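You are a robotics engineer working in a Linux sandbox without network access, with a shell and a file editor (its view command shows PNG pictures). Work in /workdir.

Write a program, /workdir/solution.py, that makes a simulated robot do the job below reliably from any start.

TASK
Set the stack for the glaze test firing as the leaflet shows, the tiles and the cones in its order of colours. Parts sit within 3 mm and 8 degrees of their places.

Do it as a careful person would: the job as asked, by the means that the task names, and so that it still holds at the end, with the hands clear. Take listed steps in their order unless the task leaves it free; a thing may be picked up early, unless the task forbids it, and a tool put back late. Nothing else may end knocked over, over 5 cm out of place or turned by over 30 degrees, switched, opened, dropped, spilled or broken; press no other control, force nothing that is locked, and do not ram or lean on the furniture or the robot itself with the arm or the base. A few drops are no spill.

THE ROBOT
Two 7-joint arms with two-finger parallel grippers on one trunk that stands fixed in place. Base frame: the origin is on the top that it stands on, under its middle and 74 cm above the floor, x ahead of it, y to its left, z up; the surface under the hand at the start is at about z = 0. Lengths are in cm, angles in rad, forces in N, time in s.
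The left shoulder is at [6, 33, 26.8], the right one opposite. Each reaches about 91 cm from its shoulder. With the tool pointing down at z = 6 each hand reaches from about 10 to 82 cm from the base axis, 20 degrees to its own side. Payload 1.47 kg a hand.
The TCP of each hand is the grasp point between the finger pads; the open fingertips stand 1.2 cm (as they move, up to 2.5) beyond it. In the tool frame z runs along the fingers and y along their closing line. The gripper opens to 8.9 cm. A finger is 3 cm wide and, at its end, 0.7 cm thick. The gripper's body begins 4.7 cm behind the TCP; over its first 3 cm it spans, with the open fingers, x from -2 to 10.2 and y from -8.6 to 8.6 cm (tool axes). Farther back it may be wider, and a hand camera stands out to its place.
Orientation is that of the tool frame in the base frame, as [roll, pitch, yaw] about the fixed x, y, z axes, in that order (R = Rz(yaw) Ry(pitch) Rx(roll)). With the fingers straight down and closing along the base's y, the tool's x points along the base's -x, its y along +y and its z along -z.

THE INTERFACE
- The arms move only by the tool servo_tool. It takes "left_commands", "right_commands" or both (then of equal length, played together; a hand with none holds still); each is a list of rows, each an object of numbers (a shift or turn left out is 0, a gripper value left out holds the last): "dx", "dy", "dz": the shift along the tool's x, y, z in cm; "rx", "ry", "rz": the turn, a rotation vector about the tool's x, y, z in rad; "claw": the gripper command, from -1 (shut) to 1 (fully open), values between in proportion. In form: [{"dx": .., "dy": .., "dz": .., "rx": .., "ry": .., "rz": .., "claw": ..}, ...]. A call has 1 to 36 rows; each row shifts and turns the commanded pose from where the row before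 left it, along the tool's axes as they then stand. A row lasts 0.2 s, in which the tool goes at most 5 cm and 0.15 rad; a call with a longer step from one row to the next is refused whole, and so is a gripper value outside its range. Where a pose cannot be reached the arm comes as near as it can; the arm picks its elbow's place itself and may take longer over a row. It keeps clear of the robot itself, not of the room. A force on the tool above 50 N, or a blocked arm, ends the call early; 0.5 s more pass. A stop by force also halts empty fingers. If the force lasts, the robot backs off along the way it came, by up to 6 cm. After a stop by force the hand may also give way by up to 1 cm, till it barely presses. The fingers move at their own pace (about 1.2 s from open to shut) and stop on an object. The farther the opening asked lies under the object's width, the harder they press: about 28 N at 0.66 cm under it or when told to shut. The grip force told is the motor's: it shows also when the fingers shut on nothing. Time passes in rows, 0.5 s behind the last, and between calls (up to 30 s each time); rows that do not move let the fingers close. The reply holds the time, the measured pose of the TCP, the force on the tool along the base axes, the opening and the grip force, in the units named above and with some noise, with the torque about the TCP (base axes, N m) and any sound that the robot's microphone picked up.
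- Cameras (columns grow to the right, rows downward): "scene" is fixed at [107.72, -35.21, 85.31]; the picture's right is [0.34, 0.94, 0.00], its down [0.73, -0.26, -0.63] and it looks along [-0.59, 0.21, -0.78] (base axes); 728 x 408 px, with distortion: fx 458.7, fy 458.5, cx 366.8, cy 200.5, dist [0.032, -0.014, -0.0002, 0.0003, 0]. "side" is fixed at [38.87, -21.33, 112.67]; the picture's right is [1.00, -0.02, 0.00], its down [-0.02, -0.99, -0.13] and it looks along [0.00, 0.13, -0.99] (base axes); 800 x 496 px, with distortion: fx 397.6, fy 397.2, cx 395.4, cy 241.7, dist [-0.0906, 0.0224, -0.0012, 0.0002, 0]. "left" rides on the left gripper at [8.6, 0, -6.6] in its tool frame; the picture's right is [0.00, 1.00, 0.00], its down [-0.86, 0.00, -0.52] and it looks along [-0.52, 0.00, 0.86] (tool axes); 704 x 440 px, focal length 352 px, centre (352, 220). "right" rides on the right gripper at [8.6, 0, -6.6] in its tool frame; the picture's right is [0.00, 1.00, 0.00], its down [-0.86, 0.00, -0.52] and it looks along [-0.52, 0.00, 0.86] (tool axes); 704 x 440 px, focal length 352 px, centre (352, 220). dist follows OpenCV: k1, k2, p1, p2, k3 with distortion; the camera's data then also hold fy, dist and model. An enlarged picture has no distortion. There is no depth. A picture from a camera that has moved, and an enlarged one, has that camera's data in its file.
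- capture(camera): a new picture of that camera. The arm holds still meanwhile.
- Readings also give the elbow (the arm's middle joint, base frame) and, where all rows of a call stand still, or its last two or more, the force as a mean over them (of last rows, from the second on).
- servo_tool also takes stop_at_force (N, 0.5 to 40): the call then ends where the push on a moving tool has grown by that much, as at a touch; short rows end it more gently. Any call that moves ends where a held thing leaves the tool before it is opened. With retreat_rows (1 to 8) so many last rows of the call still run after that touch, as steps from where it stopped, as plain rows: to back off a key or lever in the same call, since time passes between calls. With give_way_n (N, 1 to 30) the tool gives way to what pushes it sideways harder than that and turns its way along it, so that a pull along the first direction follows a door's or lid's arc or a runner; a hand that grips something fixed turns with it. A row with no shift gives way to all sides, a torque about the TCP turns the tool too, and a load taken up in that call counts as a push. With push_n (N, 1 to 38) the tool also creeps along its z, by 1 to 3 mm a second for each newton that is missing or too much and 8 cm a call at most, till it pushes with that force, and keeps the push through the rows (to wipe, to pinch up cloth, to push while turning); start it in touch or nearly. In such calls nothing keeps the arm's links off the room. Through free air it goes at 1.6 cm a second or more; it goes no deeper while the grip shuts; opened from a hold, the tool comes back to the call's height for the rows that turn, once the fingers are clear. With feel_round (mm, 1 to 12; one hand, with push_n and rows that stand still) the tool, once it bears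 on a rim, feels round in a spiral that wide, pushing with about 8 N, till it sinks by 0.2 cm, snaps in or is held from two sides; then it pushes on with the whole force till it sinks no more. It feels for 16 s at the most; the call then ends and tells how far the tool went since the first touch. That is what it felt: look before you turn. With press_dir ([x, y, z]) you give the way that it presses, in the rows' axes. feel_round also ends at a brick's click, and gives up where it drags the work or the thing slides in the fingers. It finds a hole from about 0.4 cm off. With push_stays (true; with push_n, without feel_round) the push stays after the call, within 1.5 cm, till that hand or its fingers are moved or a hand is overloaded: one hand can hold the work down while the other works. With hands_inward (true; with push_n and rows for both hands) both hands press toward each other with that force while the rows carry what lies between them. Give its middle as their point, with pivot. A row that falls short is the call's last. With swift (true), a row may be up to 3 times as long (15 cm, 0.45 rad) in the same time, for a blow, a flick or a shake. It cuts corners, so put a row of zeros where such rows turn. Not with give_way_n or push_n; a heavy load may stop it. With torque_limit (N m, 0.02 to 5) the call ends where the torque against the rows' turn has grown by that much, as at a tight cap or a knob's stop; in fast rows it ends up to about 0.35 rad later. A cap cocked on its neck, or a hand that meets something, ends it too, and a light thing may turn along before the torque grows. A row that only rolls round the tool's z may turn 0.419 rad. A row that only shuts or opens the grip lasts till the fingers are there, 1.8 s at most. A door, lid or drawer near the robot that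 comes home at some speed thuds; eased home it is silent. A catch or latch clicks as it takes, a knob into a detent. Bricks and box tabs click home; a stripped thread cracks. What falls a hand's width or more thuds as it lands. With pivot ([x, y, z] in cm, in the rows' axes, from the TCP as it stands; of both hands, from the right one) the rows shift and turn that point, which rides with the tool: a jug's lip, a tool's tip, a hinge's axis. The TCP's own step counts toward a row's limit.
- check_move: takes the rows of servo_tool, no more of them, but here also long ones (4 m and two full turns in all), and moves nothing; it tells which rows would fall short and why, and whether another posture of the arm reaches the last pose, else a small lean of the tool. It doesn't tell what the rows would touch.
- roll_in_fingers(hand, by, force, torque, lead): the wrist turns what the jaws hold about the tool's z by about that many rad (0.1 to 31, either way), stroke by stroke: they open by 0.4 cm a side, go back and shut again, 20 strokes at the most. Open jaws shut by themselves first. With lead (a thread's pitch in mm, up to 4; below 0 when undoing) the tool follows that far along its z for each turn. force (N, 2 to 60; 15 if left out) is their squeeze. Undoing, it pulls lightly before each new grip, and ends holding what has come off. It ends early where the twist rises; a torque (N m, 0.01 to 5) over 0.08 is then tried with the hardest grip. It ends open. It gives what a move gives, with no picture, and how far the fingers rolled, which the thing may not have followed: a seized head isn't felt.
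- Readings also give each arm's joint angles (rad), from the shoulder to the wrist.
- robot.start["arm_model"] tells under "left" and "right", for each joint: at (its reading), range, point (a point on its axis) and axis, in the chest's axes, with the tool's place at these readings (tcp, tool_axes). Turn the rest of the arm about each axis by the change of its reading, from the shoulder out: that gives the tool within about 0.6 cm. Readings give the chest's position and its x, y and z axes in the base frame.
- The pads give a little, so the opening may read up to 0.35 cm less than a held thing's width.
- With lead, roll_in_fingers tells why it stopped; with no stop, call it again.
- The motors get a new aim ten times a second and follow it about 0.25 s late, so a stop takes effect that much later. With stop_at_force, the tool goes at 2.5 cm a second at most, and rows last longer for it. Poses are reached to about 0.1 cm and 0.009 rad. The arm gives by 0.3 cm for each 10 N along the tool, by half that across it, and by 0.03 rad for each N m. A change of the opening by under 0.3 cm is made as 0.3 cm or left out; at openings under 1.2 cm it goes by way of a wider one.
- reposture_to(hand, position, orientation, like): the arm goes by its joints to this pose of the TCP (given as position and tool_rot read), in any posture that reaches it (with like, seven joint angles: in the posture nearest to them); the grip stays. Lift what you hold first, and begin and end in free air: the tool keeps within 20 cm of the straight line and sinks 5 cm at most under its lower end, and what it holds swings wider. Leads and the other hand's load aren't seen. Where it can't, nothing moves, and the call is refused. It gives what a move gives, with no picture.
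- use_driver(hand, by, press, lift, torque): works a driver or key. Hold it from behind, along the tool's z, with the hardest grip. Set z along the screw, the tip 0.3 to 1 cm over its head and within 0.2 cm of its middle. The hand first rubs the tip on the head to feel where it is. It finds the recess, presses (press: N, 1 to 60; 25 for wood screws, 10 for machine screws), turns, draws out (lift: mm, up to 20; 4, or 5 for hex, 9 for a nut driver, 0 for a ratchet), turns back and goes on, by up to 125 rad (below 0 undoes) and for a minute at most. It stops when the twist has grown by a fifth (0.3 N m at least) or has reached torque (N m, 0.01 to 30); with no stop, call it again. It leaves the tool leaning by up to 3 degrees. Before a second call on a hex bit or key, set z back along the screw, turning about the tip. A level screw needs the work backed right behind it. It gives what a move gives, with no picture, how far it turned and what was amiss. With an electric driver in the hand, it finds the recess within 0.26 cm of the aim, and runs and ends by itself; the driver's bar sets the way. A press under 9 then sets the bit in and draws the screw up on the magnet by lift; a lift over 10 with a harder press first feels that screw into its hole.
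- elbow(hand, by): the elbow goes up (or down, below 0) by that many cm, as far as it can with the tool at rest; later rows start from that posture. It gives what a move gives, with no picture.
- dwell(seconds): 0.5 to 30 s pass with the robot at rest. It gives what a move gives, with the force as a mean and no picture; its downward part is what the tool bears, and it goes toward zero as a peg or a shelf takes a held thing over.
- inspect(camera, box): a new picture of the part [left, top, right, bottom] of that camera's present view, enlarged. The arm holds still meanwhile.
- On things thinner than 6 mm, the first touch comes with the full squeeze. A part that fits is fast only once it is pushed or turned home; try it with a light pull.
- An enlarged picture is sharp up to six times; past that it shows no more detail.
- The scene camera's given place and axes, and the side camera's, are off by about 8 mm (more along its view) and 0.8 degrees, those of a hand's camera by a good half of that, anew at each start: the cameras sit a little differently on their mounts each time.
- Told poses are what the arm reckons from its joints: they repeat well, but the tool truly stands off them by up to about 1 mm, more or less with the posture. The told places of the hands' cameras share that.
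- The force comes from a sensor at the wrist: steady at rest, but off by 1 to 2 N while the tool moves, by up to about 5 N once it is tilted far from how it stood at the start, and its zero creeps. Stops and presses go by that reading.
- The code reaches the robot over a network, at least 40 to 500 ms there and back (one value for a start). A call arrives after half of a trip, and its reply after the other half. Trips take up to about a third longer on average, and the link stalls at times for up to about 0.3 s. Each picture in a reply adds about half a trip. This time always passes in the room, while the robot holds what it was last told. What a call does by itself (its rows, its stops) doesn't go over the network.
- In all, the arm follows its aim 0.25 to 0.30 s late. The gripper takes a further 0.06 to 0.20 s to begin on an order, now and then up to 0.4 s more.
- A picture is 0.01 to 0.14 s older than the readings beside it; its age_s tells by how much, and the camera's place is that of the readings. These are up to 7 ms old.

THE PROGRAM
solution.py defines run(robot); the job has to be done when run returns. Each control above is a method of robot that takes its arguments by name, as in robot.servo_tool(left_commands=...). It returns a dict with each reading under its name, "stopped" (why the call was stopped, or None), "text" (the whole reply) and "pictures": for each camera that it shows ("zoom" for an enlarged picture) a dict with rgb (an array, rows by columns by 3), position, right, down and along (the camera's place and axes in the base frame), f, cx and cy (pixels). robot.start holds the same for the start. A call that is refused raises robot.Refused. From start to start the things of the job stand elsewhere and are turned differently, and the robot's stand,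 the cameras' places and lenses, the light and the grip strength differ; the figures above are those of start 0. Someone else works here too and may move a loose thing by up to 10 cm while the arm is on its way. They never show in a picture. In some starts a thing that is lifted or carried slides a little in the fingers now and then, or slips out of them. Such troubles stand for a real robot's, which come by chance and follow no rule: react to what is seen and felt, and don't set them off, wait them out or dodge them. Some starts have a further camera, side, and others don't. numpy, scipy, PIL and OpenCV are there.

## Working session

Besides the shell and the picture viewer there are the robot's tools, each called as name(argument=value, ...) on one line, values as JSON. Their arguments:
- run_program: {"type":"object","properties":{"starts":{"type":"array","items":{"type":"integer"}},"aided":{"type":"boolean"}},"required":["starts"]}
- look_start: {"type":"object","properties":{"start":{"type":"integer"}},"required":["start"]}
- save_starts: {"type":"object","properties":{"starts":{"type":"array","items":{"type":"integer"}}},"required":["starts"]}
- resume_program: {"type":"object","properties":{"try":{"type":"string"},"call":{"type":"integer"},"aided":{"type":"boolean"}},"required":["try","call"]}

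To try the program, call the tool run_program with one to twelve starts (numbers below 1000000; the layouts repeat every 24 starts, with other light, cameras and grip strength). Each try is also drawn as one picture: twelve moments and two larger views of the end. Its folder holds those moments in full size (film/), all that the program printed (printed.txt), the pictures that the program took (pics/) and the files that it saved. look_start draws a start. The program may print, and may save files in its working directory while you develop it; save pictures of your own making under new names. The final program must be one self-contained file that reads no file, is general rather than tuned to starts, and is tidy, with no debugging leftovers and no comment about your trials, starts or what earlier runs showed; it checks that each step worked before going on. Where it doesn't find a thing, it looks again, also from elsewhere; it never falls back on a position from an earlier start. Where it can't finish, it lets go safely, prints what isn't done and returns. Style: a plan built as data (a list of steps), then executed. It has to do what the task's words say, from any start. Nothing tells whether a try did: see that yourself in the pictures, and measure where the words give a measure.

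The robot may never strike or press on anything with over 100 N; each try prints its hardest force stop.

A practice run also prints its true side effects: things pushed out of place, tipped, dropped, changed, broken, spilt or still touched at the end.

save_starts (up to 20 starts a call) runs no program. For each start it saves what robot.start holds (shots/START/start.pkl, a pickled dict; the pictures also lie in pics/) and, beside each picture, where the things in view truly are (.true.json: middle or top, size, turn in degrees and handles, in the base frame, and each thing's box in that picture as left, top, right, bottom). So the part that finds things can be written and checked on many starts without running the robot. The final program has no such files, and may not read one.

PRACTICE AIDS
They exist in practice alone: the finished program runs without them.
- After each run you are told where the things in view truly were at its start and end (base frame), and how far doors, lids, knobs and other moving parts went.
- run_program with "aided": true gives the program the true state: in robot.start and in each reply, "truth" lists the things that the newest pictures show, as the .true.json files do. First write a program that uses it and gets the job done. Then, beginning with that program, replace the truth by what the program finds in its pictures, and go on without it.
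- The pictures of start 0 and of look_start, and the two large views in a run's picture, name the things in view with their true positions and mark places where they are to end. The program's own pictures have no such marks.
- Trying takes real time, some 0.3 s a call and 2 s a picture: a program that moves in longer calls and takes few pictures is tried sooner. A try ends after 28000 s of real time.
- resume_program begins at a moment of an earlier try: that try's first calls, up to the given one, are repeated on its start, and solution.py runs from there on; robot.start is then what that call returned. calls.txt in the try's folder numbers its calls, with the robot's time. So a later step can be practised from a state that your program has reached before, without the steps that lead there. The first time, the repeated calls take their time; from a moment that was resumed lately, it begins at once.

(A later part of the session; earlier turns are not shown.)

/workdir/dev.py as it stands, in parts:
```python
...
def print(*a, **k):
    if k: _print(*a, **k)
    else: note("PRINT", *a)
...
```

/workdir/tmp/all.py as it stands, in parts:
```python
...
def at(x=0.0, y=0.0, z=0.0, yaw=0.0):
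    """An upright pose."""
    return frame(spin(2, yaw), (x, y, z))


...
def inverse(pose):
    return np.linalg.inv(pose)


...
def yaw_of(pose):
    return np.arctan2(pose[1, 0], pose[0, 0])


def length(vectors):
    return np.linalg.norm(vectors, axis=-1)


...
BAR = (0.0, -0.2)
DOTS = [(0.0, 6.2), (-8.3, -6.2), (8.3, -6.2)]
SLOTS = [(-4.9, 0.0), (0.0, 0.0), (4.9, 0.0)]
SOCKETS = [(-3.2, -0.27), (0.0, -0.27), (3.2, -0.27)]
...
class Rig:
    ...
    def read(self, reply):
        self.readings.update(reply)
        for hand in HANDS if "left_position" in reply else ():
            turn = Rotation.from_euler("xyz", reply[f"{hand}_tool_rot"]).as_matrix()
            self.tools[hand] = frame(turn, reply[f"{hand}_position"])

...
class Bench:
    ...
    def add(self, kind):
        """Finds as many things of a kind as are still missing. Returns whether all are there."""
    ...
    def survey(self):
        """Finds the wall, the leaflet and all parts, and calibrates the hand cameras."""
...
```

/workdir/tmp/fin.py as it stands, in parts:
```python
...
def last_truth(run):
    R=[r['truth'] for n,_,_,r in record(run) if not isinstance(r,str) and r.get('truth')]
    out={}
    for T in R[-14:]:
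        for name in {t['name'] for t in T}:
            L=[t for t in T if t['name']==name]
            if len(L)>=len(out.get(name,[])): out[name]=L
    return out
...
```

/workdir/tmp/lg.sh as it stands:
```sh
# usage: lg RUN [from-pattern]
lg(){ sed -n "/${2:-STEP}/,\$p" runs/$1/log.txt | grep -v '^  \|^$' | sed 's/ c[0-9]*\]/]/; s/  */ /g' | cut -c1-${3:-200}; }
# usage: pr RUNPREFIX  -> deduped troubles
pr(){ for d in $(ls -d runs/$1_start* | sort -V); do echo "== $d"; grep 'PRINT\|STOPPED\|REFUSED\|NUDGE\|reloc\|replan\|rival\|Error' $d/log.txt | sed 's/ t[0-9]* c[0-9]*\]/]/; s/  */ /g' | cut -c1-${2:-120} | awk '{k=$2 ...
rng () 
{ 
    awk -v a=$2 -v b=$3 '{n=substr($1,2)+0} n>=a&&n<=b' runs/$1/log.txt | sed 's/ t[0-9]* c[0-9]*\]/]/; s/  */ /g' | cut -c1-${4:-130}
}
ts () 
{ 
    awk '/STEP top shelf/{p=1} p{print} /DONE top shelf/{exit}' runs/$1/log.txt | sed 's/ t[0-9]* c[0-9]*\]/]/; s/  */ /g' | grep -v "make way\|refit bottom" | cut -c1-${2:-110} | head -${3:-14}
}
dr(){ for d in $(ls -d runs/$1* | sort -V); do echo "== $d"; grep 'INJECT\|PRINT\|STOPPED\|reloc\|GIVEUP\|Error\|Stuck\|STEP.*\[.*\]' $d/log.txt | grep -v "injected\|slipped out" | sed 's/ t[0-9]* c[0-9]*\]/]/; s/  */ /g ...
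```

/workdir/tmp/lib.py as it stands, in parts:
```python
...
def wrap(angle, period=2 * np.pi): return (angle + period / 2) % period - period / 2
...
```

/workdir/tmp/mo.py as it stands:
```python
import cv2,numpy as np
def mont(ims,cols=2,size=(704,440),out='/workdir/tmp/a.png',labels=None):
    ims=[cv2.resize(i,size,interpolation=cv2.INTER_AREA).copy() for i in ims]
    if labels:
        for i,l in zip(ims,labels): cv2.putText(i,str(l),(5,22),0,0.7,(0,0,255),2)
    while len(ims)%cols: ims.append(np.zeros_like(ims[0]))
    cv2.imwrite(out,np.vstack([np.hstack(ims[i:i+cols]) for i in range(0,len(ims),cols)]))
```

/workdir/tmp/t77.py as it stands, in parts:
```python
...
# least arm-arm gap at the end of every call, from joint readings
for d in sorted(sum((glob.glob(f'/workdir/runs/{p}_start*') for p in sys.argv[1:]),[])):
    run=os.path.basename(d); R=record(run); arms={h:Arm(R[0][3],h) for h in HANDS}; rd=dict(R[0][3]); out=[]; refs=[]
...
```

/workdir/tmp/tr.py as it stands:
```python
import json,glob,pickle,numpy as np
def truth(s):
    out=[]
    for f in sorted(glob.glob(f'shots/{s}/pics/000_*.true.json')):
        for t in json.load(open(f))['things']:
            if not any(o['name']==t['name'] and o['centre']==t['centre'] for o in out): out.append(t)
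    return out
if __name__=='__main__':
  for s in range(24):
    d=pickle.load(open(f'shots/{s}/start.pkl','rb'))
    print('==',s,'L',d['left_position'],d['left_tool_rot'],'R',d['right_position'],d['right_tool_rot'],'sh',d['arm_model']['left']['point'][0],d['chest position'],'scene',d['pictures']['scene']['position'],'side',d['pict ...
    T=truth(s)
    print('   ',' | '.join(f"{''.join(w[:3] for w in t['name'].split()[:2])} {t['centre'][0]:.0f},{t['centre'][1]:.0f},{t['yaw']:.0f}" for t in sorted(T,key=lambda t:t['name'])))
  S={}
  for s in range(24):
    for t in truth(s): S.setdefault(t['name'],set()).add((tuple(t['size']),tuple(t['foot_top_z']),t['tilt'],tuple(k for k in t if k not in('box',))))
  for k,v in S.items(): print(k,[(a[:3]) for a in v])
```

run_program(starts=[120,121,122,123,124,125,126,127,128,129,130,131], aided=true)

```text
start 120: the program ran to its end; ended at 982 s after 503 calls; force stops 0; side effects: none; picture: runs/029_start120/film.png
truly, at the start (base frame, cm): marked bottom shelf middle [35.4, -5.6, 0.8], turned 92.0 degrees; spigot prop middle [5.8, -7.4, 3.0], turned -79.0 degrees; prop extension middle [49.5, 15.2, 1.4], turned 164.0 degrees; spigot prop middle [31.4, -24.9, 3.0], turned -48.0 degrees; prop extension middle [9.3, -14.5, 1.4], turned 173.0 degrees; spigot prop middle [3.7, 7.9, 3.0], turned 34.0 degrees; prop extension middle [19.6, 29.1, 1.4], turned 22.0 degrees; slotted tile setter middle [15.6, 8.1, 1.0], turned 13.0 degrees; blue trial tile middle [18.6, 15.3, 3.6], turned -1.0 degrees; green trial tile middle [24.4, 15.3, 3.6], turned -1.0 degrees; red trial tile middle [12.8, 15.4, 3.6], turned -1.0 degrees; thin top shelf middle [68.7, 9.4, 3.3], turned 0.0 degrees; cone plaque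 middle [59.2, -11.4, 0.8], turned 86.0 degrees; yellow witness cone middle [84.6, 0.4, 3.0], turned -110.0 degrees; pink witness cone middle [87.5, -5.1, 3.0], turned -107.0 degrees; grey witness cone middle [68.7, -17.6, 3.0], turned 33.0 degrees
truly, at the end (base frame, cm): marked bottom shelf middle [35.4, -5.6, 0.8], turned 92.0 degrees; spigot prop middle [41.9, -13.7, 4.6], turned -153.0 degrees; prop extension middle [41.9, -13.8, 8.0], turned 106.0 degrees; spigot prop middle [29.4, -5.8, 4.6], turned -45.0 degrees; prop extension middle [29.4, -5.8, 8.0], turned 100.0 degrees; spigot prop middle [41.3, 2.9, 4.6], turned -24.0 degrees; prop extension middle [41.3, 2.9, 8.0], turned -21.0 degrees; slotted tile setter middle [35.6, -5.5, 2.6], turned -88.0 degrees; blue trial tile middle [35.9, -10.5, 5.2], turned 92.0 degrees; green trial tile middle [35.6, -5.5, 5.2], turned 92.0 degrees; red trial tile middle [35.4, -0.6, 5.2], turned 92.0 degrees; thin top shelf middle [35.5, -5.5, 9.9], turned 92.0 degrees; cone plaque middle [39.2, -7.3, 11.1], turned 93.0 degrees; yellow witness cone middle [39.3, -10.5, 13.9], turned 92.0 degrees; pink witness cone middle [39.6, -7.5, 13.9], turned -147.0 degrees; grey witness cone middle [39.0, -4.2, 13.9], turned 93.0 degrees
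sim 982 real 2252 cpu 176 calls 497

start 121: the program ran to its end; ended at 990 s after 500 calls; force stops 0; side effects: none; picture: runs/029_start121/film.png
truly, at the start (base frame, cm): marked bottom shelf middle [33.0, 1.2, 0.8], turned -97.0 degrees; spigot prop middle [15.3, 20.2, 3.0], turned -176.0 degrees; prop extension middle [8.2, 41.0, 1.4], turned 42.0 degrees; spigot prop middle [54.9, 33.6, 3.0], turned -92.0 degrees; prop extension middle [18.8, 3.7, 1.4], turned 166.0 degrees; spigot prop middle [29.1, 17.9, 3.0], turned 103.0 degrees; prop extension middle [22.7, 19.4, 1.4], turned 139.0 degrees; slotted tile setter middle [35.6, 41.4, 1.0], turned 18.0 degrees; blue trial tile middle [44.4, 24.2, 3.6], turned -88.0 degrees; green trial tile middle [44.6, 18.4, 3.6], turned -88.0 degrees; red trial tile middle [44.2, 30.0, 3.6], turned -88.0 degrees; thin top shelf middle [39.2, -28.0, 3.3], turned -91.0 degrees; cone plaque middle [14.2, -17.1, 0.8], turned -138.0 degrees; yellow witness cone middle [37.6, -45.2, 3.0], turned 66.0 degrees; pink witness cone middle [22.6, -23.7, 3.0], turned -78.0 degrees; grey witness cone middle [17.3, -34.5, 3.0], turned 94.0 degrees
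truly, at the end (base frame, cm): marked bottom shelf middle [33.0, 1.2, 0.8], turned -97.0 degrees; spigot prop middle [28.0, 10.2, 4.6], turned -108.0 degrees; prop extension middle [25.8, -6.2, 8.0], turned -49.0 degrees; spigot prop middle [25.8, -6.2, 4.6], turned -171.0 degrees; prop extension middle [39.3, 0.5, 8.0], turned 113.0 degrees; spigot prop middle [39.2, 0.5, 4.6], turned 65.0 degrees; prop extension middle [28.0, 10.2, 8.0], turned 146.0 degrees; slotted tile setter middle [32.9, 1.2, 2.6], turned -98.0 degrees; blue trial tile middle [33.6, 6.0, 5.2], turned -98.0 degrees; green trial tile middle [33.0, 1.1, 5.2], turned -98.0 degrees; red trial tile middle [32.3, -3.7, 5.2], turned -98.0 degrees; thin top shelf middle [33.1, 1.2, 9.9], turned -98.0 degrees; cone plaque middle [29.8, 3.6, 11.1], turned -98.0 degrees; yellow witness cone middle [29.7, 6.6, 13.9], turned 142.0 degrees; pink witness cone middle [29.3, 3.9, 13.9], turned 22.0 degrees; grey witness cone middle [28.9, 0.3, 13.9], turned 142.0 degrees
sim 990 real 2263 cpu 174 calls 499

start 122: the program ran to its end; ended at 859 s after 455 calls; force stops 0; side effects: none; picture: runs/029_start122/film.png
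truly, at the start (base frame, cm): marked bottom shelf middle [26.9, 2.2, 0.8], turned -6.0 degrees; spigot prop middle [13.6, 22.5, 3.0], turned -160.0 degrees; prop extension middle [43.6, -4.2, 1.4], turned 50.0 degrees; spigot prop middle [53.4, 39.5, 3.0], turned -112.0 degrees; prop extension middle [13.7, 42.6, 1.4], turned -83.0 degrees; spigot prop middle [35.2, 36.0, 3.0], turned 149.0 degrees; prop extension middle [9.1, 12.8, 1.4], turned 74.0 degrees; slotted tile setter middle [35.1, 23.0, 1.0], turned -87.0 degrees; blue trial tile middle [43.5, 21.3, 3.6], turned -88.0 degrees; green trial tile middle [43.7, 15.5, 3.6], turned -88.0 degrees; red trial tile middle [43.3, 27.1, 3.6], turned -88.0 degrees; thin top shelf middle [37.0, -27.3, 3.3], turned -94.0 degrees; cone plaque middle [20.8, -15.0, 0.8], turned -47.0 degrees; yellow witness cone middle [6.6, -21.8, 3.0], turned -157.0 degrees; pink witness cone middle [29.9, -44.4, 3.0], turned -29.0 degrees; grey witness cone middle [17.0, -35.6, 3.0], turned 90.0 degrees
truly, at the end (base frame, cm): marked bottom shelf middle [26.9, 2.2, 0.8], turned -6.0 degrees; spigot prop middle [27.6, 8.3, 4.6], turned -91.0 degrees; prop extension middle [18.1, -3.1, 8.0], turned 119.0 degrees; spigot prop middle [34.6, -4.8, 4.6], turned 167.0 degrees; prop extension middle [34.6, -4.8, 8.0], turned -43.0 degrees; spigot prop middle [18.1, -3.2, 4.6], turned 68.0 degrees; prop extension middle [27.6, 8.4, 8.0], turned 83.0 degrees; slotted tile setter middle [26.9, 2.1, 2.6], turned -6.0 degrees; blue trial tile middle [21.9, 2.5, 5.2], turned -6.0 degrees; green trial tile middle [26.8, 2.1, 5.2], turned 174.0 degrees; red trial tile middle [31.7, 1.6, 5.2], turned 174.0 degrees; thin top shelf middle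 [27.0, 2.1, 9.9], turned -6.0 degrees; cone plaque middle [24.6, -1.2, 11.1], turned -5.0 degrees; yellow witness cone middle [21.2, -1.4, 13.9], turned 116.0 degrees; pink witness cone middle [24.3, -1.5, 13.9], turned 115.0 degrees; grey witness cone middle [27.5, -1.9, 13.9], turned 114.0 degrees
sim 858 real 1987 cpu 163 calls 455

start 123: the program ran to its end; ended at 905 s after 425 calls; force stops 0; side effects: none; picture: runs/029_start123/film.png
truly, at the start (base frame, cm): marked bottom shelf middle [25.1, -1.3, 0.8], turned 164.0 degrees; spigot prop middle [52.4, 26.0, 3.0], turned -30.0 degrees; prop extension middle [44.3, -3.0, 1.4], turned 97.0 degrees; spigot prop middle [6.1, 7.8, 3.0], turned 16.0 degrees; prop extension middle [30.2, 40.2, 1.4], turned 104.0 degrees; spigot prop middle [39.6, 41.7, 3.0], turned 35.0 degrees; prop extension middle [43.1, 7.0, 1.4], turned 174.0 degrees; slotted tile setter middle [36.0, 24.6, 1.0], turned -94.0 degrees; blue trial tile middle [42.9, 21.3, 3.6], turned -92.0 degrees; green trial tile middle [42.7, 15.5, 3.6], turned -92.0 degrees; red trial tile middle [43.1, 27.1, 3.6], turned -92.0 degrees; thin top shelf middle [39.8, -28.1, 3.3], turned -87.0 degrees; cone plaque middle [16.2, -23.1, 0.8], turned -5.0 degrees; yellow witness cone middle [22.2, -28.1, 3.0], turned 99.0 degrees; pink witness cone middle [16.1, -48.6, 3.0], turned -92.0 degrees; grey witness cone middle [24.1, -16.4, 3.0], turned -31.0 degrees
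truly, at the end (base frame, cm): marked bottom shelf middle [25.1, -1.3, 0.8], turned 164.0 degrees; spigot prop middle [34.8, 2.4, 4.6], turned -89.0 degrees; prop extension middle [23.4, -7.2, 8.0], turned 87.0 degrees; spigot prop middle [23.4, -7.2, 4.6], turned 90.0 degrees; prop extension middle [18.9, 7.1, 8.0], turned 104.0 degrees; spigot prop middle [18.9, 7.1, 4.6], turned -41.0 degrees; prop extension middle [34.8, 2.4, 8.0], turned 174.0 degrees; slotted tile setter middle [25.2, -1.1, 2.6], turned -17.0 degrees; blue trial tile middle [29.8, -2.5, 5.2], turned -17.0 degrees; green trial tile middle [25.2, -1.1, 5.2], turned -17.0 degrees; red trial tile middle [20.4, 0.3, 5.2], turned 163.0 degrees; thin top shelf middle [25.1, -1.3, 9.9], turned -16.0 degrees; cone plaque middle [28.0, 1.6, 11.1], turned 164.0 degrees; yellow witness cone middle [31.0, 1.2, 13.9], turned 44.0 degrees; pink witness cone middle [28.3, 2.0, 13.9], turned -75.0 degrees; grey witness cone middle [25.2, 2.8, 13.9], turned -76.0 degrees
sim 905 real 1996 cpu 156 calls 424

start 124: the program ran to its end; ended at 869 s after 424 calls; force stops 0; side effects: none; picture: runs/029_start124/film.png
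truly, at the start (base frame, cm): marked bottom shelf middle [29.7, -18.4, 0.8], turned -92.0 degrees; spigot prop middle [15.1, -14.0, 3.0], turned 110.0 degrees; prop extension middle [43.0, -29.4, 1.4], turned 49.0 degrees; spigot prop middle [9.6, -6.5, 3.0], turned -91.0 degrees; prop extension middle [43.7, 23.1, 1.4], turned -54.0 degrees; spigot prop middle [58.7, 9.3, 3.0], turned 83.0 degrees; prop extension middle [36.9, 21.1, 1.4], turned 165.0 degrees; slotted tile setter middle [31.2, 5.6, 1.0], turned -129.0 degrees; blue trial tile middle [44.7, 9.4, 3.6], turned -96.0 degrees; green trial tile middle [44.2, 3.6, 3.6], turned -96.0 degrees; red trial tile middle [45.3, 15.2, 3.6], turned -96.0 degrees; thin top shelf middle [37.4, -46.2, 3.3], turned -102.0 degrees; cone plaque middle [20.3, -38.4, 0.8], turned -53.0 degrees; yellow witness cone middle [35.9, -62.5, 3.0], turned -22.0 degrees; pink witness cone middle [10.3, -18.8, 3.0], turned 50.0 degrees; grey witness cone middle [10.7, -58.2, 3.0], turned 150.0 degrees
truly, at the end (base frame, cm): marked bottom shelf middle [29.7, -18.4, 0.8], turned -92.0 degrees; spigot prop middle [35.8, -18.8, 4.6], turned 47.0 degrees; prop extension middle [35.8, -18.8, 8.0], turned 76.0 degrees; spigot prop middle [24.0, -9.9, 4.6], turned -63.0 degrees; prop extension middle [23.1, -26.4, 8.0], turned 64.0 degrees; prop extension middle [24.0, -10.0, 8.0], turned 147.0 degrees; slotted tile setter middle [29.5, -18.4, 2.6], turned 88.0 degrees; blue trial tile middle [29.7, -13.6, 5.2], turned -93.0 degrees; green trial tile middle [29.5, -18.5, 5.2], turned -92.0 degrees; red trial tile middle [29.2, -23.4, 5.2], turned -93.0 degrees; thin top shelf middle [29.7, -18.4, 9.9], turned -93.0 degrees;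 cone plaque middle [26.2, -16.3, 11.1], turned -92.0 degrees; yellow witness cone middle [25.9, -12.9, 13.9], turned 28.0 degrees; pink witness cone middle [25.8, -16.0, 13.9], turned 27.0 degrees; grey witness cone middle [26.1, -19.5, 13.9], turned -92.0 degrees; trial cup middle [32.6, -20.4, 13.0], turned 146.0 degrees
sim 869 real 1948 cpu 157 calls 421

start 125: the program ran to its end; ended at 1076 s after 509 calls; force stops 0; side effects: none; picture: runs/029_start125/film.png
truly, at the start (base frame, cm): marked bottom shelf middle [31.1, 0.7, 0.8], turned -89.0 degrees; spigot prop middle [11.8, 23.0, 3.0], turned 37.0 degrees; prop extension middle [5.8, -7.7, 1.4], turned -150.0 degrees; spigot prop middle [36.1, 42.8, 3.0], turned -74.0 degrees; prop extension middle [25.6, 30.5, 1.4], turned -38.0 degrees; spigot prop middle [20.9, 40.8, 3.0], turned -153.0 degrees; prop extension middle [61.5, 26.1, 1.4], turned 149.0 degrees; slotted tile setter middle [30.5, 18.7, 1.0], turned 167.0 degrees; blue trial tile middle [43.4, 26.1, 3.6], turned -95.0 degrees; green trial tile middle [42.9, 20.3, 3.6], turned -95.0 degrees; red trial tile middle [43.9, 31.9, 3.6], turned -95.0 degrees; thin top shelf middle [39.1, -29.0, 3.3], turned -88.0 degrees; cone plaque middle [22.2, -20.4, 0.8], turned 101.0 degrees; yellow witness cone middle [15.4, -13.7, 3.0], turned 115.0 degrees; pink witness cone middle [43.6, -15.8, 3.0], turned 150.0 degrees; grey witness cone middle [21.0, -48.6, 3.0], turned 52.0 degrees
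truly, at the end (base frame, cm): marked bottom shelf middle [31.1, 0.7, 0.8], turned -89.0 degrees; spigot prop middle [37.3, 0.8, 4.6], turned 145.0 degrees; prop extension middle [24.7, 8.9, 8.0], turned 151.0 degrees; spigot prop middle [24.8, -7.6, 4.6], turned -148.0 degrees; prop extension middle [37.4, 0.7, 8.0], turned 8.0 degrees; spigot prop middle [24.7, 8.9, 4.6], turned -154.0 degrees; prop extension middle [24.8, -7.6, 8.0], turned 75.0 degrees; slotted tile setter middle [30.9, 0.8, 2.6], turned 91.0 degrees; blue trial tile middle [30.9, 5.7, 5.2], turned -89.0 degrees; green trial tile middle [31.0, 0.8, 5.2], turned -89.0 degrees; red trial tile middle [31.0, -4.0, 5.2], turned -89.0 degrees; thin top shelf middle [31.1, 0.7, 9.9], turned -89.0 degrees; cone plaque middle [27.5, 2.6, 11.1], turned -90.0 degrees; yellow witness cone middle [27.1, 5.5, 13.9], turned 150.0 degrees; pink witness cone middle [27.0, 2.3, 13.9], turned 150.0 degrees; grey witness cone middle [27.0, -0.9, 13.9], turned 150.0 degrees
sim 1075 real 2365 cpu 203 calls 509

start 126: the program ran to its end; ended at 1044 s after 473 calls; force stops 0; side effects: none; picture: runs/029_start126/film.png
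truly, at the start (base frame, cm): marked bottom shelf middle [32.1, -0.6, 0.8], turned -89.0 degrees; spigot prop middle [45.2, 7.0, 3.0], turned -172.0 degrees; prop extension middle [33.5, 37.2, 1.4], turned -53.0 degrees; spigot prop middle [55.8, 23.8, 3.0], turned -97.0 degrees; prop extension middle [6.5, 23.4, 1.4], turned 137.0 degrees; spigot prop middle [12.4, 4.3, 3.0], turned 55.0 degrees; prop extension middle [20.2, 32.4, 1.4], turned 177.0 degrees; slotted tile setter middle [27.9, 25.8, 1.0], turned -85.0 degrees; blue trial tile middle [43.9, 24.1, 3.6], turned -89.0 degrees; green trial tile middle [44.0, 18.3, 3.6], turned -89.0 degrees; red trial tile middle [43.8, 29.9, 3.6], turned -89.0 degrees; thin top shelf middle [36.1, -29.6, 3.3], turned -93.0 degrees; cone plaque middle [21.1, -20.6, 0.8], turned -118.0 degrees; yellow witness cone middle [12.1, -3.3, 3.0], turned 176.0 degrees; pink witness cone middle [18.3, 3.3, 3.0], turned 135.0 degrees; grey witness cone middle [33.3, -48.3, 3.0], turned 111.0 degrees
truly, at the end (base frame, cm): marked bottom shelf middle [32.1, -0.6, 0.8], turned -89.0 degrees; spigot prop middle [38.2, -0.6, 4.6], turned -156.0 degrees; prop extension middle [26.0, -9.1, 8.0], turned -171.0 degrees; spigot prop middle [26.0, -9.1, 4.6], turned -171.0 degrees; prop extension middle [25.8, 7.5, 8.0], turned -133.0 degrees; spigot prop middle [25.8, 7.5, 4.6], turned 26.0 degrees; prop extension middle [38.3, -0.5, 8.0], turned 164.0 degrees; slotted tile setter middle [31.9, -0.7, 2.6], turned -89.0 degrees; blue trial tile middle [31.8, 4.2, 5.2], turned -89.0 degrees; green trial tile middle [31.8, -0.7, 5.2], turned -89.0 degrees; red trial tile middle [31.9, -5.6, 5.2], turned -89.0 degrees; thin top shelf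 middle [32.2, -0.7, 9.9], turned -89.0 degrees; cone plaque middle [28.5, 1.2, 11.1], turned -89.0 degrees; yellow witness cone middle [28.0, 4.3, 13.9], turned 151.0 degrees; pink witness cone middle [28.2, 1.5, 13.9], turned 31.0 degrees; grey witness cone middle [28.2, -2.3, 13.9], turned 151.0 degrees
sim 1043 real 2204 cpu 167 calls 473

start 127: the program ran to its end; ended at 928 s after 459 calls; force stops 0; side effects: none; picture: runs/029_start127/film.png
truly, at the start (base frame, cm): marked bottom shelf middle [24.3, 9.4, 0.8], turned 1.0 degrees; spigot prop middle [25.6, 24.6, 3.0], turned 12.0 degrees; prop extension middle [48.8, -3.2, 1.4], turned 90.0 degrees; spigot prop middle [48.8, 49.8, 3.0], turned 111.0 degrees; prop extension middle [24.8, 47.9, 1.4], turned -177.0 degrees; spigot prop middle [25.9, 34.6, 3.0], turned 89.0 degrees; prop extension middle [7.7, 22.4, 1.4], turned -35.0 degrees; slotted tile setter middle [36.5, 36.2, 1.0], turned 86.0 degrees; blue trial tile middle [44.5, 23.3, 3.6], turned -90.0 degrees; green trial tile middle [44.5, 17.5, 3.6], turned -90.0 degrees; red trial tile middle [44.4, 29.1, 3.6], turned -90.0 degrees; thin top shelf middle [38.6, -23.7, 3.3], turned -93.0 degrees; cone plaque middle [30.9, -42.6, 0.8], turned -87.0 degrees; yellow witness cone middle [31.8, -5.3, 3.0], turned 88.0 degrees; pink witness cone middle [27.4, -10.1, 3.0], turned 167.0 degrees; grey witness cone middle [7.4, -5.9, 3.0], turned -79.0 degrees
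truly, at the end (base frame, cm): marked bottom shelf middle [24.3, 9.4, 0.8], turned 1.0 degrees; spigot prop middle [24.2, 15.6, 4.6], turned 13.0 degrees; prop extension middle [16.2, 3.2, 8.0], turned 121.0 degrees; spigot prop middle [32.8, 3.4, 4.6], turned 53.0 degrees; prop extension middle [32.8, 3.4, 8.0], turned -161.0 degrees; spigot prop middle [16.2, 3.1, 4.6], turned 106.0 degrees; prop extension middle [24.3, 15.6, 8.0], turned -33.0 degrees; slotted tile setter middle [24.3, 9.3, 2.6], turned 1.0 degrees; blue trial tile middle [19.4, 9.1, 5.2], turned -179.0 degrees; green trial tile middle [24.3, 9.3, 5.2], turned -179.0 degrees; red trial tile middle [29.2, 9.3, 5.2], turned -179.0 degrees; thin top shelf middle [24.4, 9.4, 9.9], turned -179.0 degrees; cone plaque middle [22.4, 5.7, 11.1], turned 1.0 degrees; yellow witness cone middle [19.0, 5.3, 13.9], turned 122.0 degrees; pink witness cone middle [22.1, 5.3, 13.9], turned 121.0 degrees; grey witness cone middle [25.6, 5.7, 13.9], turned 1.0 degrees
sim 927 real 2168 cpu 166 calls 459

start 128: the program ran to its end; ended at 877 s after 466 calls; force stops 0; side effects: none; picture: runs/029_start128/film.png
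truly, at the start (base frame, cm): marked bottom shelf middle [57.1, -3.7, 0.8], turned 74.0 degrees; spigot prop middle [40.6, -19.4, 3.0], turned 19.0 degrees; prop extension middle [36.0, 0.6, 1.4], turned -72.0 degrees; spigot prop middle [25.5, 2.1, 3.0], turned -98.0 degrees; prop extension middle [31.7, 9.1, 1.4], turned -30.0 degrees; spigot prop middle [35.1, 21.4, 3.0], turned -87.0 degrees; prop extension middle [28.9, -21.2, 1.4], turned -28.0 degrees; slotted tile setter middle [29.8, -7.5, 1.0], turned 25.0 degrees; blue trial tile middle [32.7, 15.2, 3.6], turned 2.0 degrees; green trial tile middle [38.5, 15.4, 3.6], turned 2.0 degrees; red trial tile middle [26.9, 15.1, 3.6], turned 2.0 degrees; thin top shelf middle [85.2, 5.2, 3.3], turned 4.0 degrees; cone plaque middle [73.9, -22.3, 0.8], turned -104.0 degrees; yellow witness cone middle [76.2, 17.0, 3.0], turned -77.0 degrees; pink witness cone middle [93.7, -26.1, 3.0], turned 169.0 degrees; grey witness cone middle [85.7, -22.8, 3.0], turned 89.0 degrees
truly, at the end (base frame, cm): marked bottom shelf middle [57.1, -3.7, 0.8], turned 74.0 degrees; spigot prop middle [51.2, -2.0, 4.6], turned 33.0 degrees; prop extension middle [51.2, -2.0, 8.0], turned -74.0 degrees; spigot prop middle [60.7, -13.4, 4.6], turned -171.0 degrees; prop extension middle [65.5, 2.5, 8.0], turned -47.0 degrees; spigot prop middle [65.4, 2.6, 4.6], turned -134.0 degrees; prop extension middle [60.7, -13.4, 8.0], turned 31.0 degrees; slotted tile setter middle [57.3, -3.8, 2.6], turned 73.0 degrees; blue trial tile middle [55.9, -8.5, 5.2], turned -107.0 degrees; green trial tile middle [57.4, -3.8, 5.2], turned -107.0 degrees; red trial tile middle [58.7, 1.0, 5.2], turned 74.0 degrees; thin top shelf middle [57.1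, -3.6, 9.9], turned 73.0 degrees; cone plaque middle [59.9, -6.7, 11.1], turned 73.0 degrees; yellow witness cone middle [59.4, -9.7, 13.9], turned -47.0 degrees; pink witness cone middle [60.2, -7.1, 13.9], turned -167.0 degrees; grey witness cone middle [61.0, -3.9, 13.9], turned -167.0 degrees
sim 877 real 1931 cpu 149 calls 466

start 129: the program ran to its end; ended at 857 s after 440 calls; force stops 0; side effects: none; picture: runs/029_start129/film.png
truly, at the start (base frame, cm): marked bottom shelf middle [57.7, 3.7, 0.8], turned 0.0 degrees; spigot prop middle [20.3, 5.3, 3.0], turned 29.0 degrees; prop extension middle [36.1, 29.0, 1.4], turned -68.0 degrees; spigot prop middle [34.0, -20.7, 3.0], turned 168.0 degrees; prop extension middle [49.0, -15.0, 1.4], turned -140.0 degrees; spigot prop middle [24.1, -4.6, 3.0], turned -41.0 degrees; prop extension middle [53.4, -24.0, 1.4], turned 101.0 degrees; slotted tile setter middle [35.8, -1.7, 1.0], turned -18.0 degrees; blue trial tile middle [31.1, 15.8, 3.6], turned 3.0 degrees; green trial tile middle [36.9, 16.1, 3.6], turned 3.0 degrees; red trial tile middle [25.3, 15.5, 3.6], turned 3.0 degrees; thin top shelf middle [84.4, 8.2, 3.3], turned -5.0 degrees; cone plaque middle [81.2, -15.3, 0.8], turned 114.0 degrees; yellow witness cone middle [79.4, -6.3, 3.0], turned 28.0 degrees; pink witness cone middle [61.5, -19.0, 3.0], turned 2.0 degrees; grey witness cone middle [74.2, -14.3, 3.0], turned -32.0 degrees
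truly, at the end (base frame, cm): marked bottom shelf middle [57.7, 3.7, 0.8], turned 0.0 degrees; spigot prop middle [66.0, -2.4, 4.6], turned -61.0 degrees; prop extension middle [66.0, -2.5, 8.0], turned -134.0 degrees; spigot prop middle [49.4, -2.3, 4.6], turned -177.0 degrees; spigot prop middle [57.9, 9.9, 4.6], turned -87.0 degrees; prop extension middle [49.4, -2.3, 8.0], turned 131.0 degrees; slotted tile setter middle [57.7, 3.5, 2.6], turned 0.0 degrees; blue trial tile middle [52.9, 3.5, 5.2], turned 0.0 degrees; green trial tile middle [57.7, 3.5, 5.2], turned 0.0 degrees; red trial tile middle [62.7, 3.6, 5.2], turned 0.0 degrees; thin top shelf middle [57.8, 3.7, 9.9], turned 0.0 degrees; cone plaque middle [55.7, 0.1, 11.1], turned 0.0 degrees; yellow witness cone middle [52.6, 0.1, 13.9], turned 0.0 degrees; pink witness cone middle [55.8, 0.1, 13.9], turned 0.0 degrees; grey witness cone middle [59.0, 0.0, 13.9], turned 0.0 degrees; trial cup middle [59.7, 6.6, 13.0], turned -158.0 degrees
sim 857 real 1954 cpu 176 calls 440

start 130: the program ran to its end; ended at 995 s after 494 calls; force stops 0; side effects: none; picture: runs/029_start130/film.png
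truly, at the start (base frame, cm): marked bottom shelf middle [45.6, -5.1, 0.8], turned -90.0 degrees; spigot prop middle [41.4, 10.8, 3.0], turned -51.0 degrees; prop extension middle [32.7, 30.5, 1.4], turned 29.0 degrees; spigot prop middle [13.1, 10.1, 3.0], turned 78.0 degrees; prop extension middle [7.8, 3.0, 1.4], turned 68.0 degrees; spigot prop middle [11.0, 22.7, 3.0], turned 69.0 degrees; prop extension middle [50.2, 11.1, 1.4], turned -8.0 degrees; slotted tile setter middle [24.0, -3.0, 1.0], turned -119.0 degrees; blue trial tile middle [26.6, 12.7, 3.6], turned -2.0 degrees; green trial tile middle [32.4, 12.5, 3.6], turned -2.0 degrees; red trial tile middle [20.8, 12.9, 3.6], turned -2.0 degrees; thin top shelf middle [80.9, 7.2, 3.3], turned 14.0 degrees; cone plaque middle [71.5, -11.8, 0.8], turned 86.0 degrees; yellow witness cone middle [52.5, -20.8, 3.0], turned -95.0 degrees; pink witness cone middle [59.6, -20.3, 3.0], turned 179.0 degrees; grey witness cone middle [86.1, -15.6, 3.0], turned 103.0 degrees
truly, at the end (base frame, cm): marked bottom shelf middle [45.6, -5.1, 0.8], turned -90.0 degrees; spigot prop middle [51.9, -5.0, 4.6], turned -80.0 degrees; prop extension middle [39.3, 3.3, 8.0], turned -45.0 degrees; spigot prop middle [39.3, 3.2, 4.6], turned 63.0 degrees; prop extension middle [39.6, -13.4, 8.0], turned 23.0 degrees; spigot prop middle [39.5, -13.4, 4.6], turned -21.0 degrees; prop extension middle [51.9, -5.0, 8.0], turned 8.0 degrees; slotted tile setter middle [45.5, -5.0, 2.6], turned -90.0 degrees; blue trial tile middle [45.5, -0.1, 5.2], turned -89.0 degrees; green trial tile middle [45.4, -5.1, 5.2], turned -89.0 degrees; red trial tile middle [45.5, -10.0, 5.2], turned -90.0 degrees; thin top shelf middle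 [45.6, -5.1, 9.9], turned 91.0 degrees; cone plaque middle [42.0, -3.2, 11.1], turned -89.0 degrees; yellow witness cone middle [41.9, -0.1, 13.9], turned -89.0 degrees; pink witness cone middle [41.6, -3.3, 13.9], turned 151.0 degrees; grey witness cone middle [41.7, -6.6, 13.9], turned 150.0 degrees
sim 995 real 2157 cpu 171 calls 494

start 131: the program ran to its end; ended at 859 s after 416 calls; force stops 0; side effects: none; picture: runs/029_start131/film.png
truly, at the start (base frame, cm): marked bottom shelf middle [35.3, 10.7, 0.8], turned -104.0 degrees; spigot prop middle [51.4, 47.5, 3.0], turned -134.0 degrees; prop extension middle [12.5, 40.0, 1.4], turned -166.0 degrees; spigot prop middle [15.4, 11.2, 3.0], turned 142.0 degrees; prop extension middle [38.8, 51.5, 1.4], turned -75.0 degrees; spigot prop middle [18.1, 47.4, 3.0], turned -159.0 degrees; prop extension middle [19.7, 33.1, 1.4], turned 37.0 degrees; slotted tile setter middle [32.8, 43.8, 1.0], turned 89.0 degrees; blue trial tile middle [43.8, 36.3, 3.6], turned -97.0 degrees; green trial tile middle [43.1, 30.6, 3.6], turned -97.0 degrees; red trial tile middle [44.6, 42.1, 3.6], turned -97.0 degrees; thin top shelf middle [39.5, -17.3, 3.3], turned -91.0 degrees; cone plaque middle [12.7, -0.6, 0.8], turned -103.0 degrees; yellow witness cone middle [18.4, -13.4, 3.0], turned 31.0 degrees; pink witness cone middle [8.1, -19.1, 3.0], turned 45.0 degrees; grey witness cone middle [36.6, -32.3, 3.0], turned -3.0 degrees
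truly, at the end (base frame, cm): marked bottom shelf middle [35.4, 10.7, 0.8], turned -104.0 degrees; spigot prop middle [27.2, 4.2, 4.6], turned 151.0 degrees; prop extension middle [31.4, 20.2, 8.0], turned -165.0 degrees; spigot prop middle [41.4, 9.2, 4.6], turned -157.0 degrees; prop extension middle [27.2, 4.2, 8.0], turned -164.0 degrees; spigot prop middle [31.5, 20.2, 4.6], turned -158.0 degrees; prop extension middle [41.3, 9.1, 8.0], turned 98.0 degrees; slotted tile setter middle [35.2, 10.7, 2.6], turned 76.0 degrees; blue trial tile middle [36.4, 15.4, 5.2], turned -104.0 degrees; green trial tile middle [35.2, 10.7, 5.2], turned -104.0 degrees; red trial tile middle [34.0, 5.9, 5.2], turned -104.0 degrees; thin top shelf middle [35.5, 10.7, 9.9], turned -104.0 degrees; cone plaque middle [32.4, 13.4, 11.1], turned -104.0 degrees; yellow witness cone middle [32.9, 16.9, 13.9], turned 16.0 degrees; pink witness cone middle [32.4, 13.5, 13.9], turned -104.0 degrees; grey witness cone middle [31.2, 10.6, 13.9], turned 16.0 degrees
sim 858 real 1901 cpu 157 calls 415
```

```bash
cd /workdir && . tmp/lg.sh; pr 029 170 12; cd tmp; OMP_NUM_THREADS=1 python fin.py 029; OMP_NUM_THREADS=1 python t77.py 029; cat fin.py; grep -h "add bottom\|add leaflet" ../runs/029*/log.txt | awk '{print $NF}' | tr '\n' ' '
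```

```text
== runs/029_start120
[33] REFUSED reposture_to it found no way there; nothing moved
[201] PRINT prop 3: the prop is not where it was.
[210] relocated prop [-0. -0.1 0. ] 1.0 ERR[ 0.02 0.03 -0.08] 0.0
[219] PRINT prop 3: the right hand falls short.
[311] NUDGE prop 3 0.17 right 1
[407] NUDGE plaque 0.27 left 4
[497] PRINT The stack is set as the leaflet shows it.
== runs/029_start121
[167] PRINT prop 3: the prop is not where it was.
[176] relocated prop [-2.3 6. 0. ] 1.0 ERR[ 0.01 0.02 -0.08] 0.0
[185] STOPPED servo_tool stopped in row 10 (left hand): the held thing left the tool; the commanded pose is now the measured one
[185] PRINT prop 3: the left hand was stopped: stopped in row 10 (left hand): the held thing left the tool; the commanded pose is now the measured one.
[187] PRINT The prop has slipped out of the fingers.
[194] relocated prop [-0.3 0.7 -6.3] 1.0 ERR[-0.02 -0.01 -0.08] 0.0
[262] REFUSED reposture_to it found no way there; nothing moved
[280] NUDGE prop 3 0.2 left 1
[456] NUDGE plaque 0.21 right 4
[499] PRINT The stack is set as the leaflet shows it.
== runs/029_start122
[455] PRINT The stack is set as the leaflet shows it.
== runs/029_start123
[271] REFUSED reposture_to it found no way there; nothing moved
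[424] PRINT The stack is set as the leaflet shows it.
== runs/029_start124
[252] NUDGE prop 1 0.24 left 1
[372] REFUSED reposture_to it found no way there; nothing moved
[421] PRINT The stack is set as the leaflet shows it.
== runs/029_start125
[61] NUDGE setter 0.16 right 4
[163] NUDGE prop 1 0.27 right 1
[288] NUDGE prop 1 0.25 right 1
[301] NUDGE prop 1 0.17 right 1
[354] rival 0.6 206 [0.01 0.03] ERR[-0.06 0.25 0. ] 0.1
[392] NUDGE plaque 0.32 right 4
[406] NUDGE plaque 0.17 right 4
[509] PRINT The stack is set as the leaflet shows it.
== runs/029_start126
[215] NUDGE prop 1 0.27 left 1
[276] NUDGE prop 2 0.18 right 1
[289] NUDGE prop 3 0.19 left 1
[452] NUDGE cup 0.21 left 1
[473] PRINT The stack is set as the leaflet shows it.
== runs/029_start127
[249] NUDGE prop 1 0.18 right 3
[459] PRINT The stack is set as the leaflet shows it.
== runs/029_start128
[234] NUDGE prop 2 0.27 right 1
[385] replan 0.10481590377370205 0.2064778798228146 0.5105042371702222
[466] PRINT The stack is set as the leaflet shows it.
== runs/029_start129
[440] PRINT The stack is set as the leaflet shows it.
== runs/029_start130
[187] NUDGE prop 3 0.27 left 1
[200] NUDGE prop 3 0.18 left 1
[265] PRINT extension 3: the right hand falls short.
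[294] NUDGE prop 3 0.21 left 1
[437] NUDGE plaque 0.17 right 4
[481] NUDGE cup 0.21 right 1
[494] PRINT The stack is set as the leaflet shows it.
== runs/029_start131
[263] REFUSED reposture_to it found no way there; nothing moved
[290] NUDGE plaque 0.18 right 4
[393] NUDGE cup 0.22 right 1
[415] PRINT The stack is set as the leaflet shows it.
start120 set 0.09 tile 0.13 prop 0.20 ext 0.20 top 0.14 plq 0.22 plq/t 0.08 cone 0.22
start121 set 0.10 tile 0.22 prop 0.14 ext 0.16 top 0.10 plq 0.13 plq/t 0.08 cone 0.07
start122 set 0.10 tile 0.13 prop 0.14 ext 0.10 top 0.14 plq 0.07 plq/t 0.08 cone 0.21/2
start123 set 0.05 tile 0.08 prop 0.17 ext 0.17 top 0.00 plq 0.02 plq/t 0.02 cone 0.08
start124 set 0.01 tile 0.17 prop 0.21 ext 0.23 top 0.00 plq 0.04 plq/t 0.09 cone 0.06
start125 set 0.10 tile 0.20 prop 0.27 ext 0.27 top 0.00 plq 0.05 plq/t 0.05 cone 0.16
start126 set 0.10 tile 0.14 prop 0.15 ext 0.10 top 0.14 plq 0.14 plq/t 0.08 cone 0.22
start127 set 0.10 tile 0.10 prop 0.11 ext 0.17 top 0.10 plq 0.08 plq/t 0.09 cone 0.12
start128 set 0.05 tile 0.12 prop 0.07 ext 0.17 top 0.10 plq 0.14 plq/t 0.15 cone 0.21
start129 set 0.00 tile 0.14 prop 0.20 ext 0.20 top 0.10 plq 0.00 plq/t 0.10 cone 0.13
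start130 set 0.14 tile 0.14 prop 0.14 ext 0.20 top 0.00 plq 0.10 plq/t 0.05 cone 0.22
start131 set 0.05 tile 0.10 prop 0.18 ext 0.18 top 0.10 plq 0.11 plq/t 0.14 cone 0.15
029_start120 [] refused [(33, 44), (34, 44), (35, 44), (393, 21), (394, 21), (394, 22)]
029_start121 [] refused [(262, 37)]
029_start123 [] refused [(271, 9)]
029_start124 [] refused [(372, 39), (372, 18), (372, 27)]
029_start131 [] refused [(263, 25)]
# end errors of aided runs: fin.py RUNPREFIX
from lib import *
def last_truth(run):
    R=[r['truth'] for n,_,_,r in record(run) if not isinstance(r,str) and r.get('truth')]
    out={}
    for T in R[-14:]:
        for name in {t['name'] for t in T}:
            L=[t for t in T if t['name']==name]
            if len(L)>=len(out.get(name,[])): out[name]=L
    return out
def fin(run):
    T=last_truth(run); P=lambda t: at(*t['centre'][:2],0,np.radians(t['yaw']))
    B=P(T['marked bottom shelf'][0]); res={}
    def e(name,t,base,xy,turns,cone=False):
        best=None
        for flip in (0,np.pi):
            c=np.array(t['centre'][:2]+[0,1.]);
            for a in ((0,2.094,4.189) if cone else (0,)):
                cc=c.copy()
                if cone: cc[:3]-=(P(t)@at(yaw=a))[:3,1]*.26
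                for p in (xy if isinstance(xy,list) else [xy]):
                    d=length((inverse(base@at(yaw=flip))@cc)[:2]-p)
                    if best is None or d<best: best=d
        ya=abs(np.degrees(wrap(np.radians(t['yaw'])-yaw_of(base),2*np.pi/turns))) if turns else 0
        res[name]=max(res.get(name,(0,0)),(best,ya))
    g=lambda n:T.get(n,[])
    for t in g('slotted tile setter'): e('set',t,B,BAR,2)
    for c,s in zip(('blue','green','red'),SLOTS):
        for t in g(c+' trial tile'): e('tile',t,B,np.add(s,BAR),2)
    for t in g('spigot prop'): e('prop',t,B,DOTS,0)
    for t in g('prop extension'): e('ext',t,B,DOTS,0)
    for t in g('thin top shelf'): e('top',t,B,(0,0),2)
    S=P(g('thin top shelf')[0])
    for t in g('cone plaque'): e('plq',t,B,(-2,-3.6),2); e('plq/t',t,S,(-2,-3.6),2)
    for c,s in zip(('yellow','pink','grey'),SOCKETS):
        for t in g(c+' witness cone'): e('cone',t,B,np.add(s,(-2,-3.6)),6,True)
    for t in g('trial cup'): e('cup',t,B,(2,3),0); e('cup/t',t,S,(2,3),0)
    return res
for d in sorted(glob.glob(f'/workdir/runs/{sys.argv[1]}_start*'),key=lambda s:int(s.split('start')[-1])):
    run=d.split('/')[-1]
    try: print(run[4:],' '.join(f'{k} {v[0]:.2f}'+(f'/{v[1]:.0f}' if v[1]>1.5 else '') for k,v in fin(run).items()))
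    except Exception as ex: print(run,repr(ex))
1.66)] 1.67)] 1.59)] 1.61)] 1.47)] 1.57)] 1.28)] 1.35)] 1.39)] 1.55)] 1.58)] 1.38)] 1.46)] 1.56)] 1.54)] 1.65)] 1.51)] 1.59)] 1.46)] 1.62)] 1.54)] 1.64)] 1.66)] 1.67)] 
```

```bash
cd /workdir/tmp && cat > t106.py <<'E'
from lib import *
import os
src=open('fin.py').read(); exec(src[src.index('def last_truth'):src.index('def fin')])
runs=[d.split('/')[-1] for p in sys.argv[1:] for d in sorted(glob.glob(f'/workdir/runs/{p}_start*')) if os.path.exists(d+'/after_check of the upper level.pkl')]
# refined shelf pose per layout
EST={}
for f in glob.glob('/workdir/runs/0[23][0-9]_start*/survey.pkl'):
    s=int(f.split('start')[1].split('/')[0])%24
    EST.setdefault(s,[]).append([p for n,p in pickle.load(open(f,'rb'))['things'] if n=='bottom shelf'][0])
E={}
for run in runs:
    s=int(run.split('start')[1])%24
    try: T=last_truth(run); t=T['marked bottom shelf'][0]
    except Exception: continue
    xy=np.median([p[:2,3] for p in EST[s]],0); yaw=np.radians(t['yaw'])+np.median([wrap(yaw_of(p)-np.radians(t['yaw'])) for p in EST[s]])
    xy=np.clip(xy,np.array(t['centre'][:2])-.05,np.array(t['centre'][:2])+.05)
    if length(xy-t['centre'][:2])>.1 or abs(yaw-np.radians(t['yaw']))>.02: print('moved',run); continue
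    B=at(*xy,0,yaw)
    def e(name,t,P,cone=False):
        c=np.array(t['centre'][:2]+[0,1.]); best=None
        for a in ((0,2.094,4.189) if cone else (0,)):
            cc=c.copy()
            if cone: cc[:3]-=at(yaw=np.radians(t['yaw'])+a)[:3,1]*.26*(a==0) if False else at(yaw=np.radians(t['yaw']))[:3,1]*.26
            for i,p in enumerate(P):
                d=(inverse(B)@cc)[:2]-p
                if best is None or length(d)<length(best[0]): best=d,i
        E.setdefault(name+(str(best[1]) if len(P)>1 else ''),[]).append((*best[0],run))
    g=lambda n:T.get(n,[])
    for t in g('slotted tile setter'): e('set',t,[BAR])
    for c,sl in zip(('blue','green','red'),SLOTS):
        for t in g(c+' trial tile'): e(c,t,[np.add(sl,BAR)])
    for t in g('spigot prop'): e('prop',t,DOTS)
    for t in g('prop extension'): e('ext',t,DOTS)
    for t in g('thin top shelf'): e('top',t,[(0,0)])
    for t in g('cone plaque'): e('plq',t,[(-2,-3.6)])
    for c,sl in zip(('yellow','pink','grey'),SOCKETS):
        for t in g(c+' witness cone'): e(c,t,[np.add(sl,(-2,-3.6))],True)
    for t in g('trial cup'): e('cup',t,[(2,3)])
for k in sorted(E):
    X=np.array([x[:2] for x in E[k]]); d=length(X); o=np.argsort(-d)[:3]
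    print(k.ljust(7),len(X),'mean',X.mean(0).round(2),'std',X.std(0).round(2),'worst',[(round(d[i],2),E[k][i][2][1:].replace('_start',':')) for i in o])
E
OMP_NUM_THREADS=1 python t106.py 025 026 027 028 029
```

```text
blue    57 mean [0.02 0.01] std [0.06 0.06] worst [(0.18, '25:50'), (0.16, '28:110'), (0.16, '26:65')]
ext0    57 mean [ 0.03 -0.01] std [0.08 0.06] worst [(0.2, '29:121'), (0.19, '29:125'), (0.18, '25:59')]
ext1    57 mean [0.03 0.01] std [0.07 0.08] worst [(0.22, '27:86'), (0.2, '29:127'), (0.19, '28:117')]
ext2    57 mean [0.01 0.01] std [0.08 0.08] worst [(0.23, '25:57'), (0.21, '27:90'), (0.19, '27:69')]
green   57 mean [0.   0.01] std [0.07 0.07] worst [(0.19, '29:121'), (0.17, '26:71'), (0.16, '29:125')]
grey    57 mean [0.05 0.02] std [0.09 0.08] worst [(0.24, '28:105'), (0.22, '28:95'), (0.21, '26:56')]
pink    57 mean [0.03 0.01] std [0.09 0.07] worst [(0.25, '25:60'), (0.24, '25:49'), (0.24, '26:63')]
plq     57 mean [0.03 0.02] std [0.07 0.06] worst [(0.22, '25:49'), (0.21, '29:120'), (0.2, '26:66')]
prop0   57 mean [ 0.02 -0.03] std [0.07 0.06] worst [(0.17, '25:57'), (0.17, '28:109'), (0.17, '29:120')]
prop1   57 mean [0.03 0.01] std [0.06 0.07] worst [(0.22, '28:117'), (0.18, '27:86'), (0.16, '27:91')]
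prop2   57 mean [-0.  0.] std [0.06 0.07] worst [(0.19, '26:68'), (0.16, '29:125'), (0.15, '27:79')]
red     57 mean [ 0.03 -0.  ] std [0.07 0.07] worst [(0.19, '27:62'), (0.19, '29:125'), (0.17, '28:109')]
set     57 mean [0. 0.] std [0.05 0.06] worst [(0.16, '28:106'), (0.14, '29:127'), (0.13, '27:75')]
top     57 mean [0.02 0.03] std [0.06 0.07] worst [(0.2, '28:117'), (0.18, '25:49'), (0.17, '28:95')]
yellow  57 mean [0.04 0.01] std [0.07 0.08] worst [(0.22, '26:66'), (0.22, '26:56'), (0.2, '26:67')]
```

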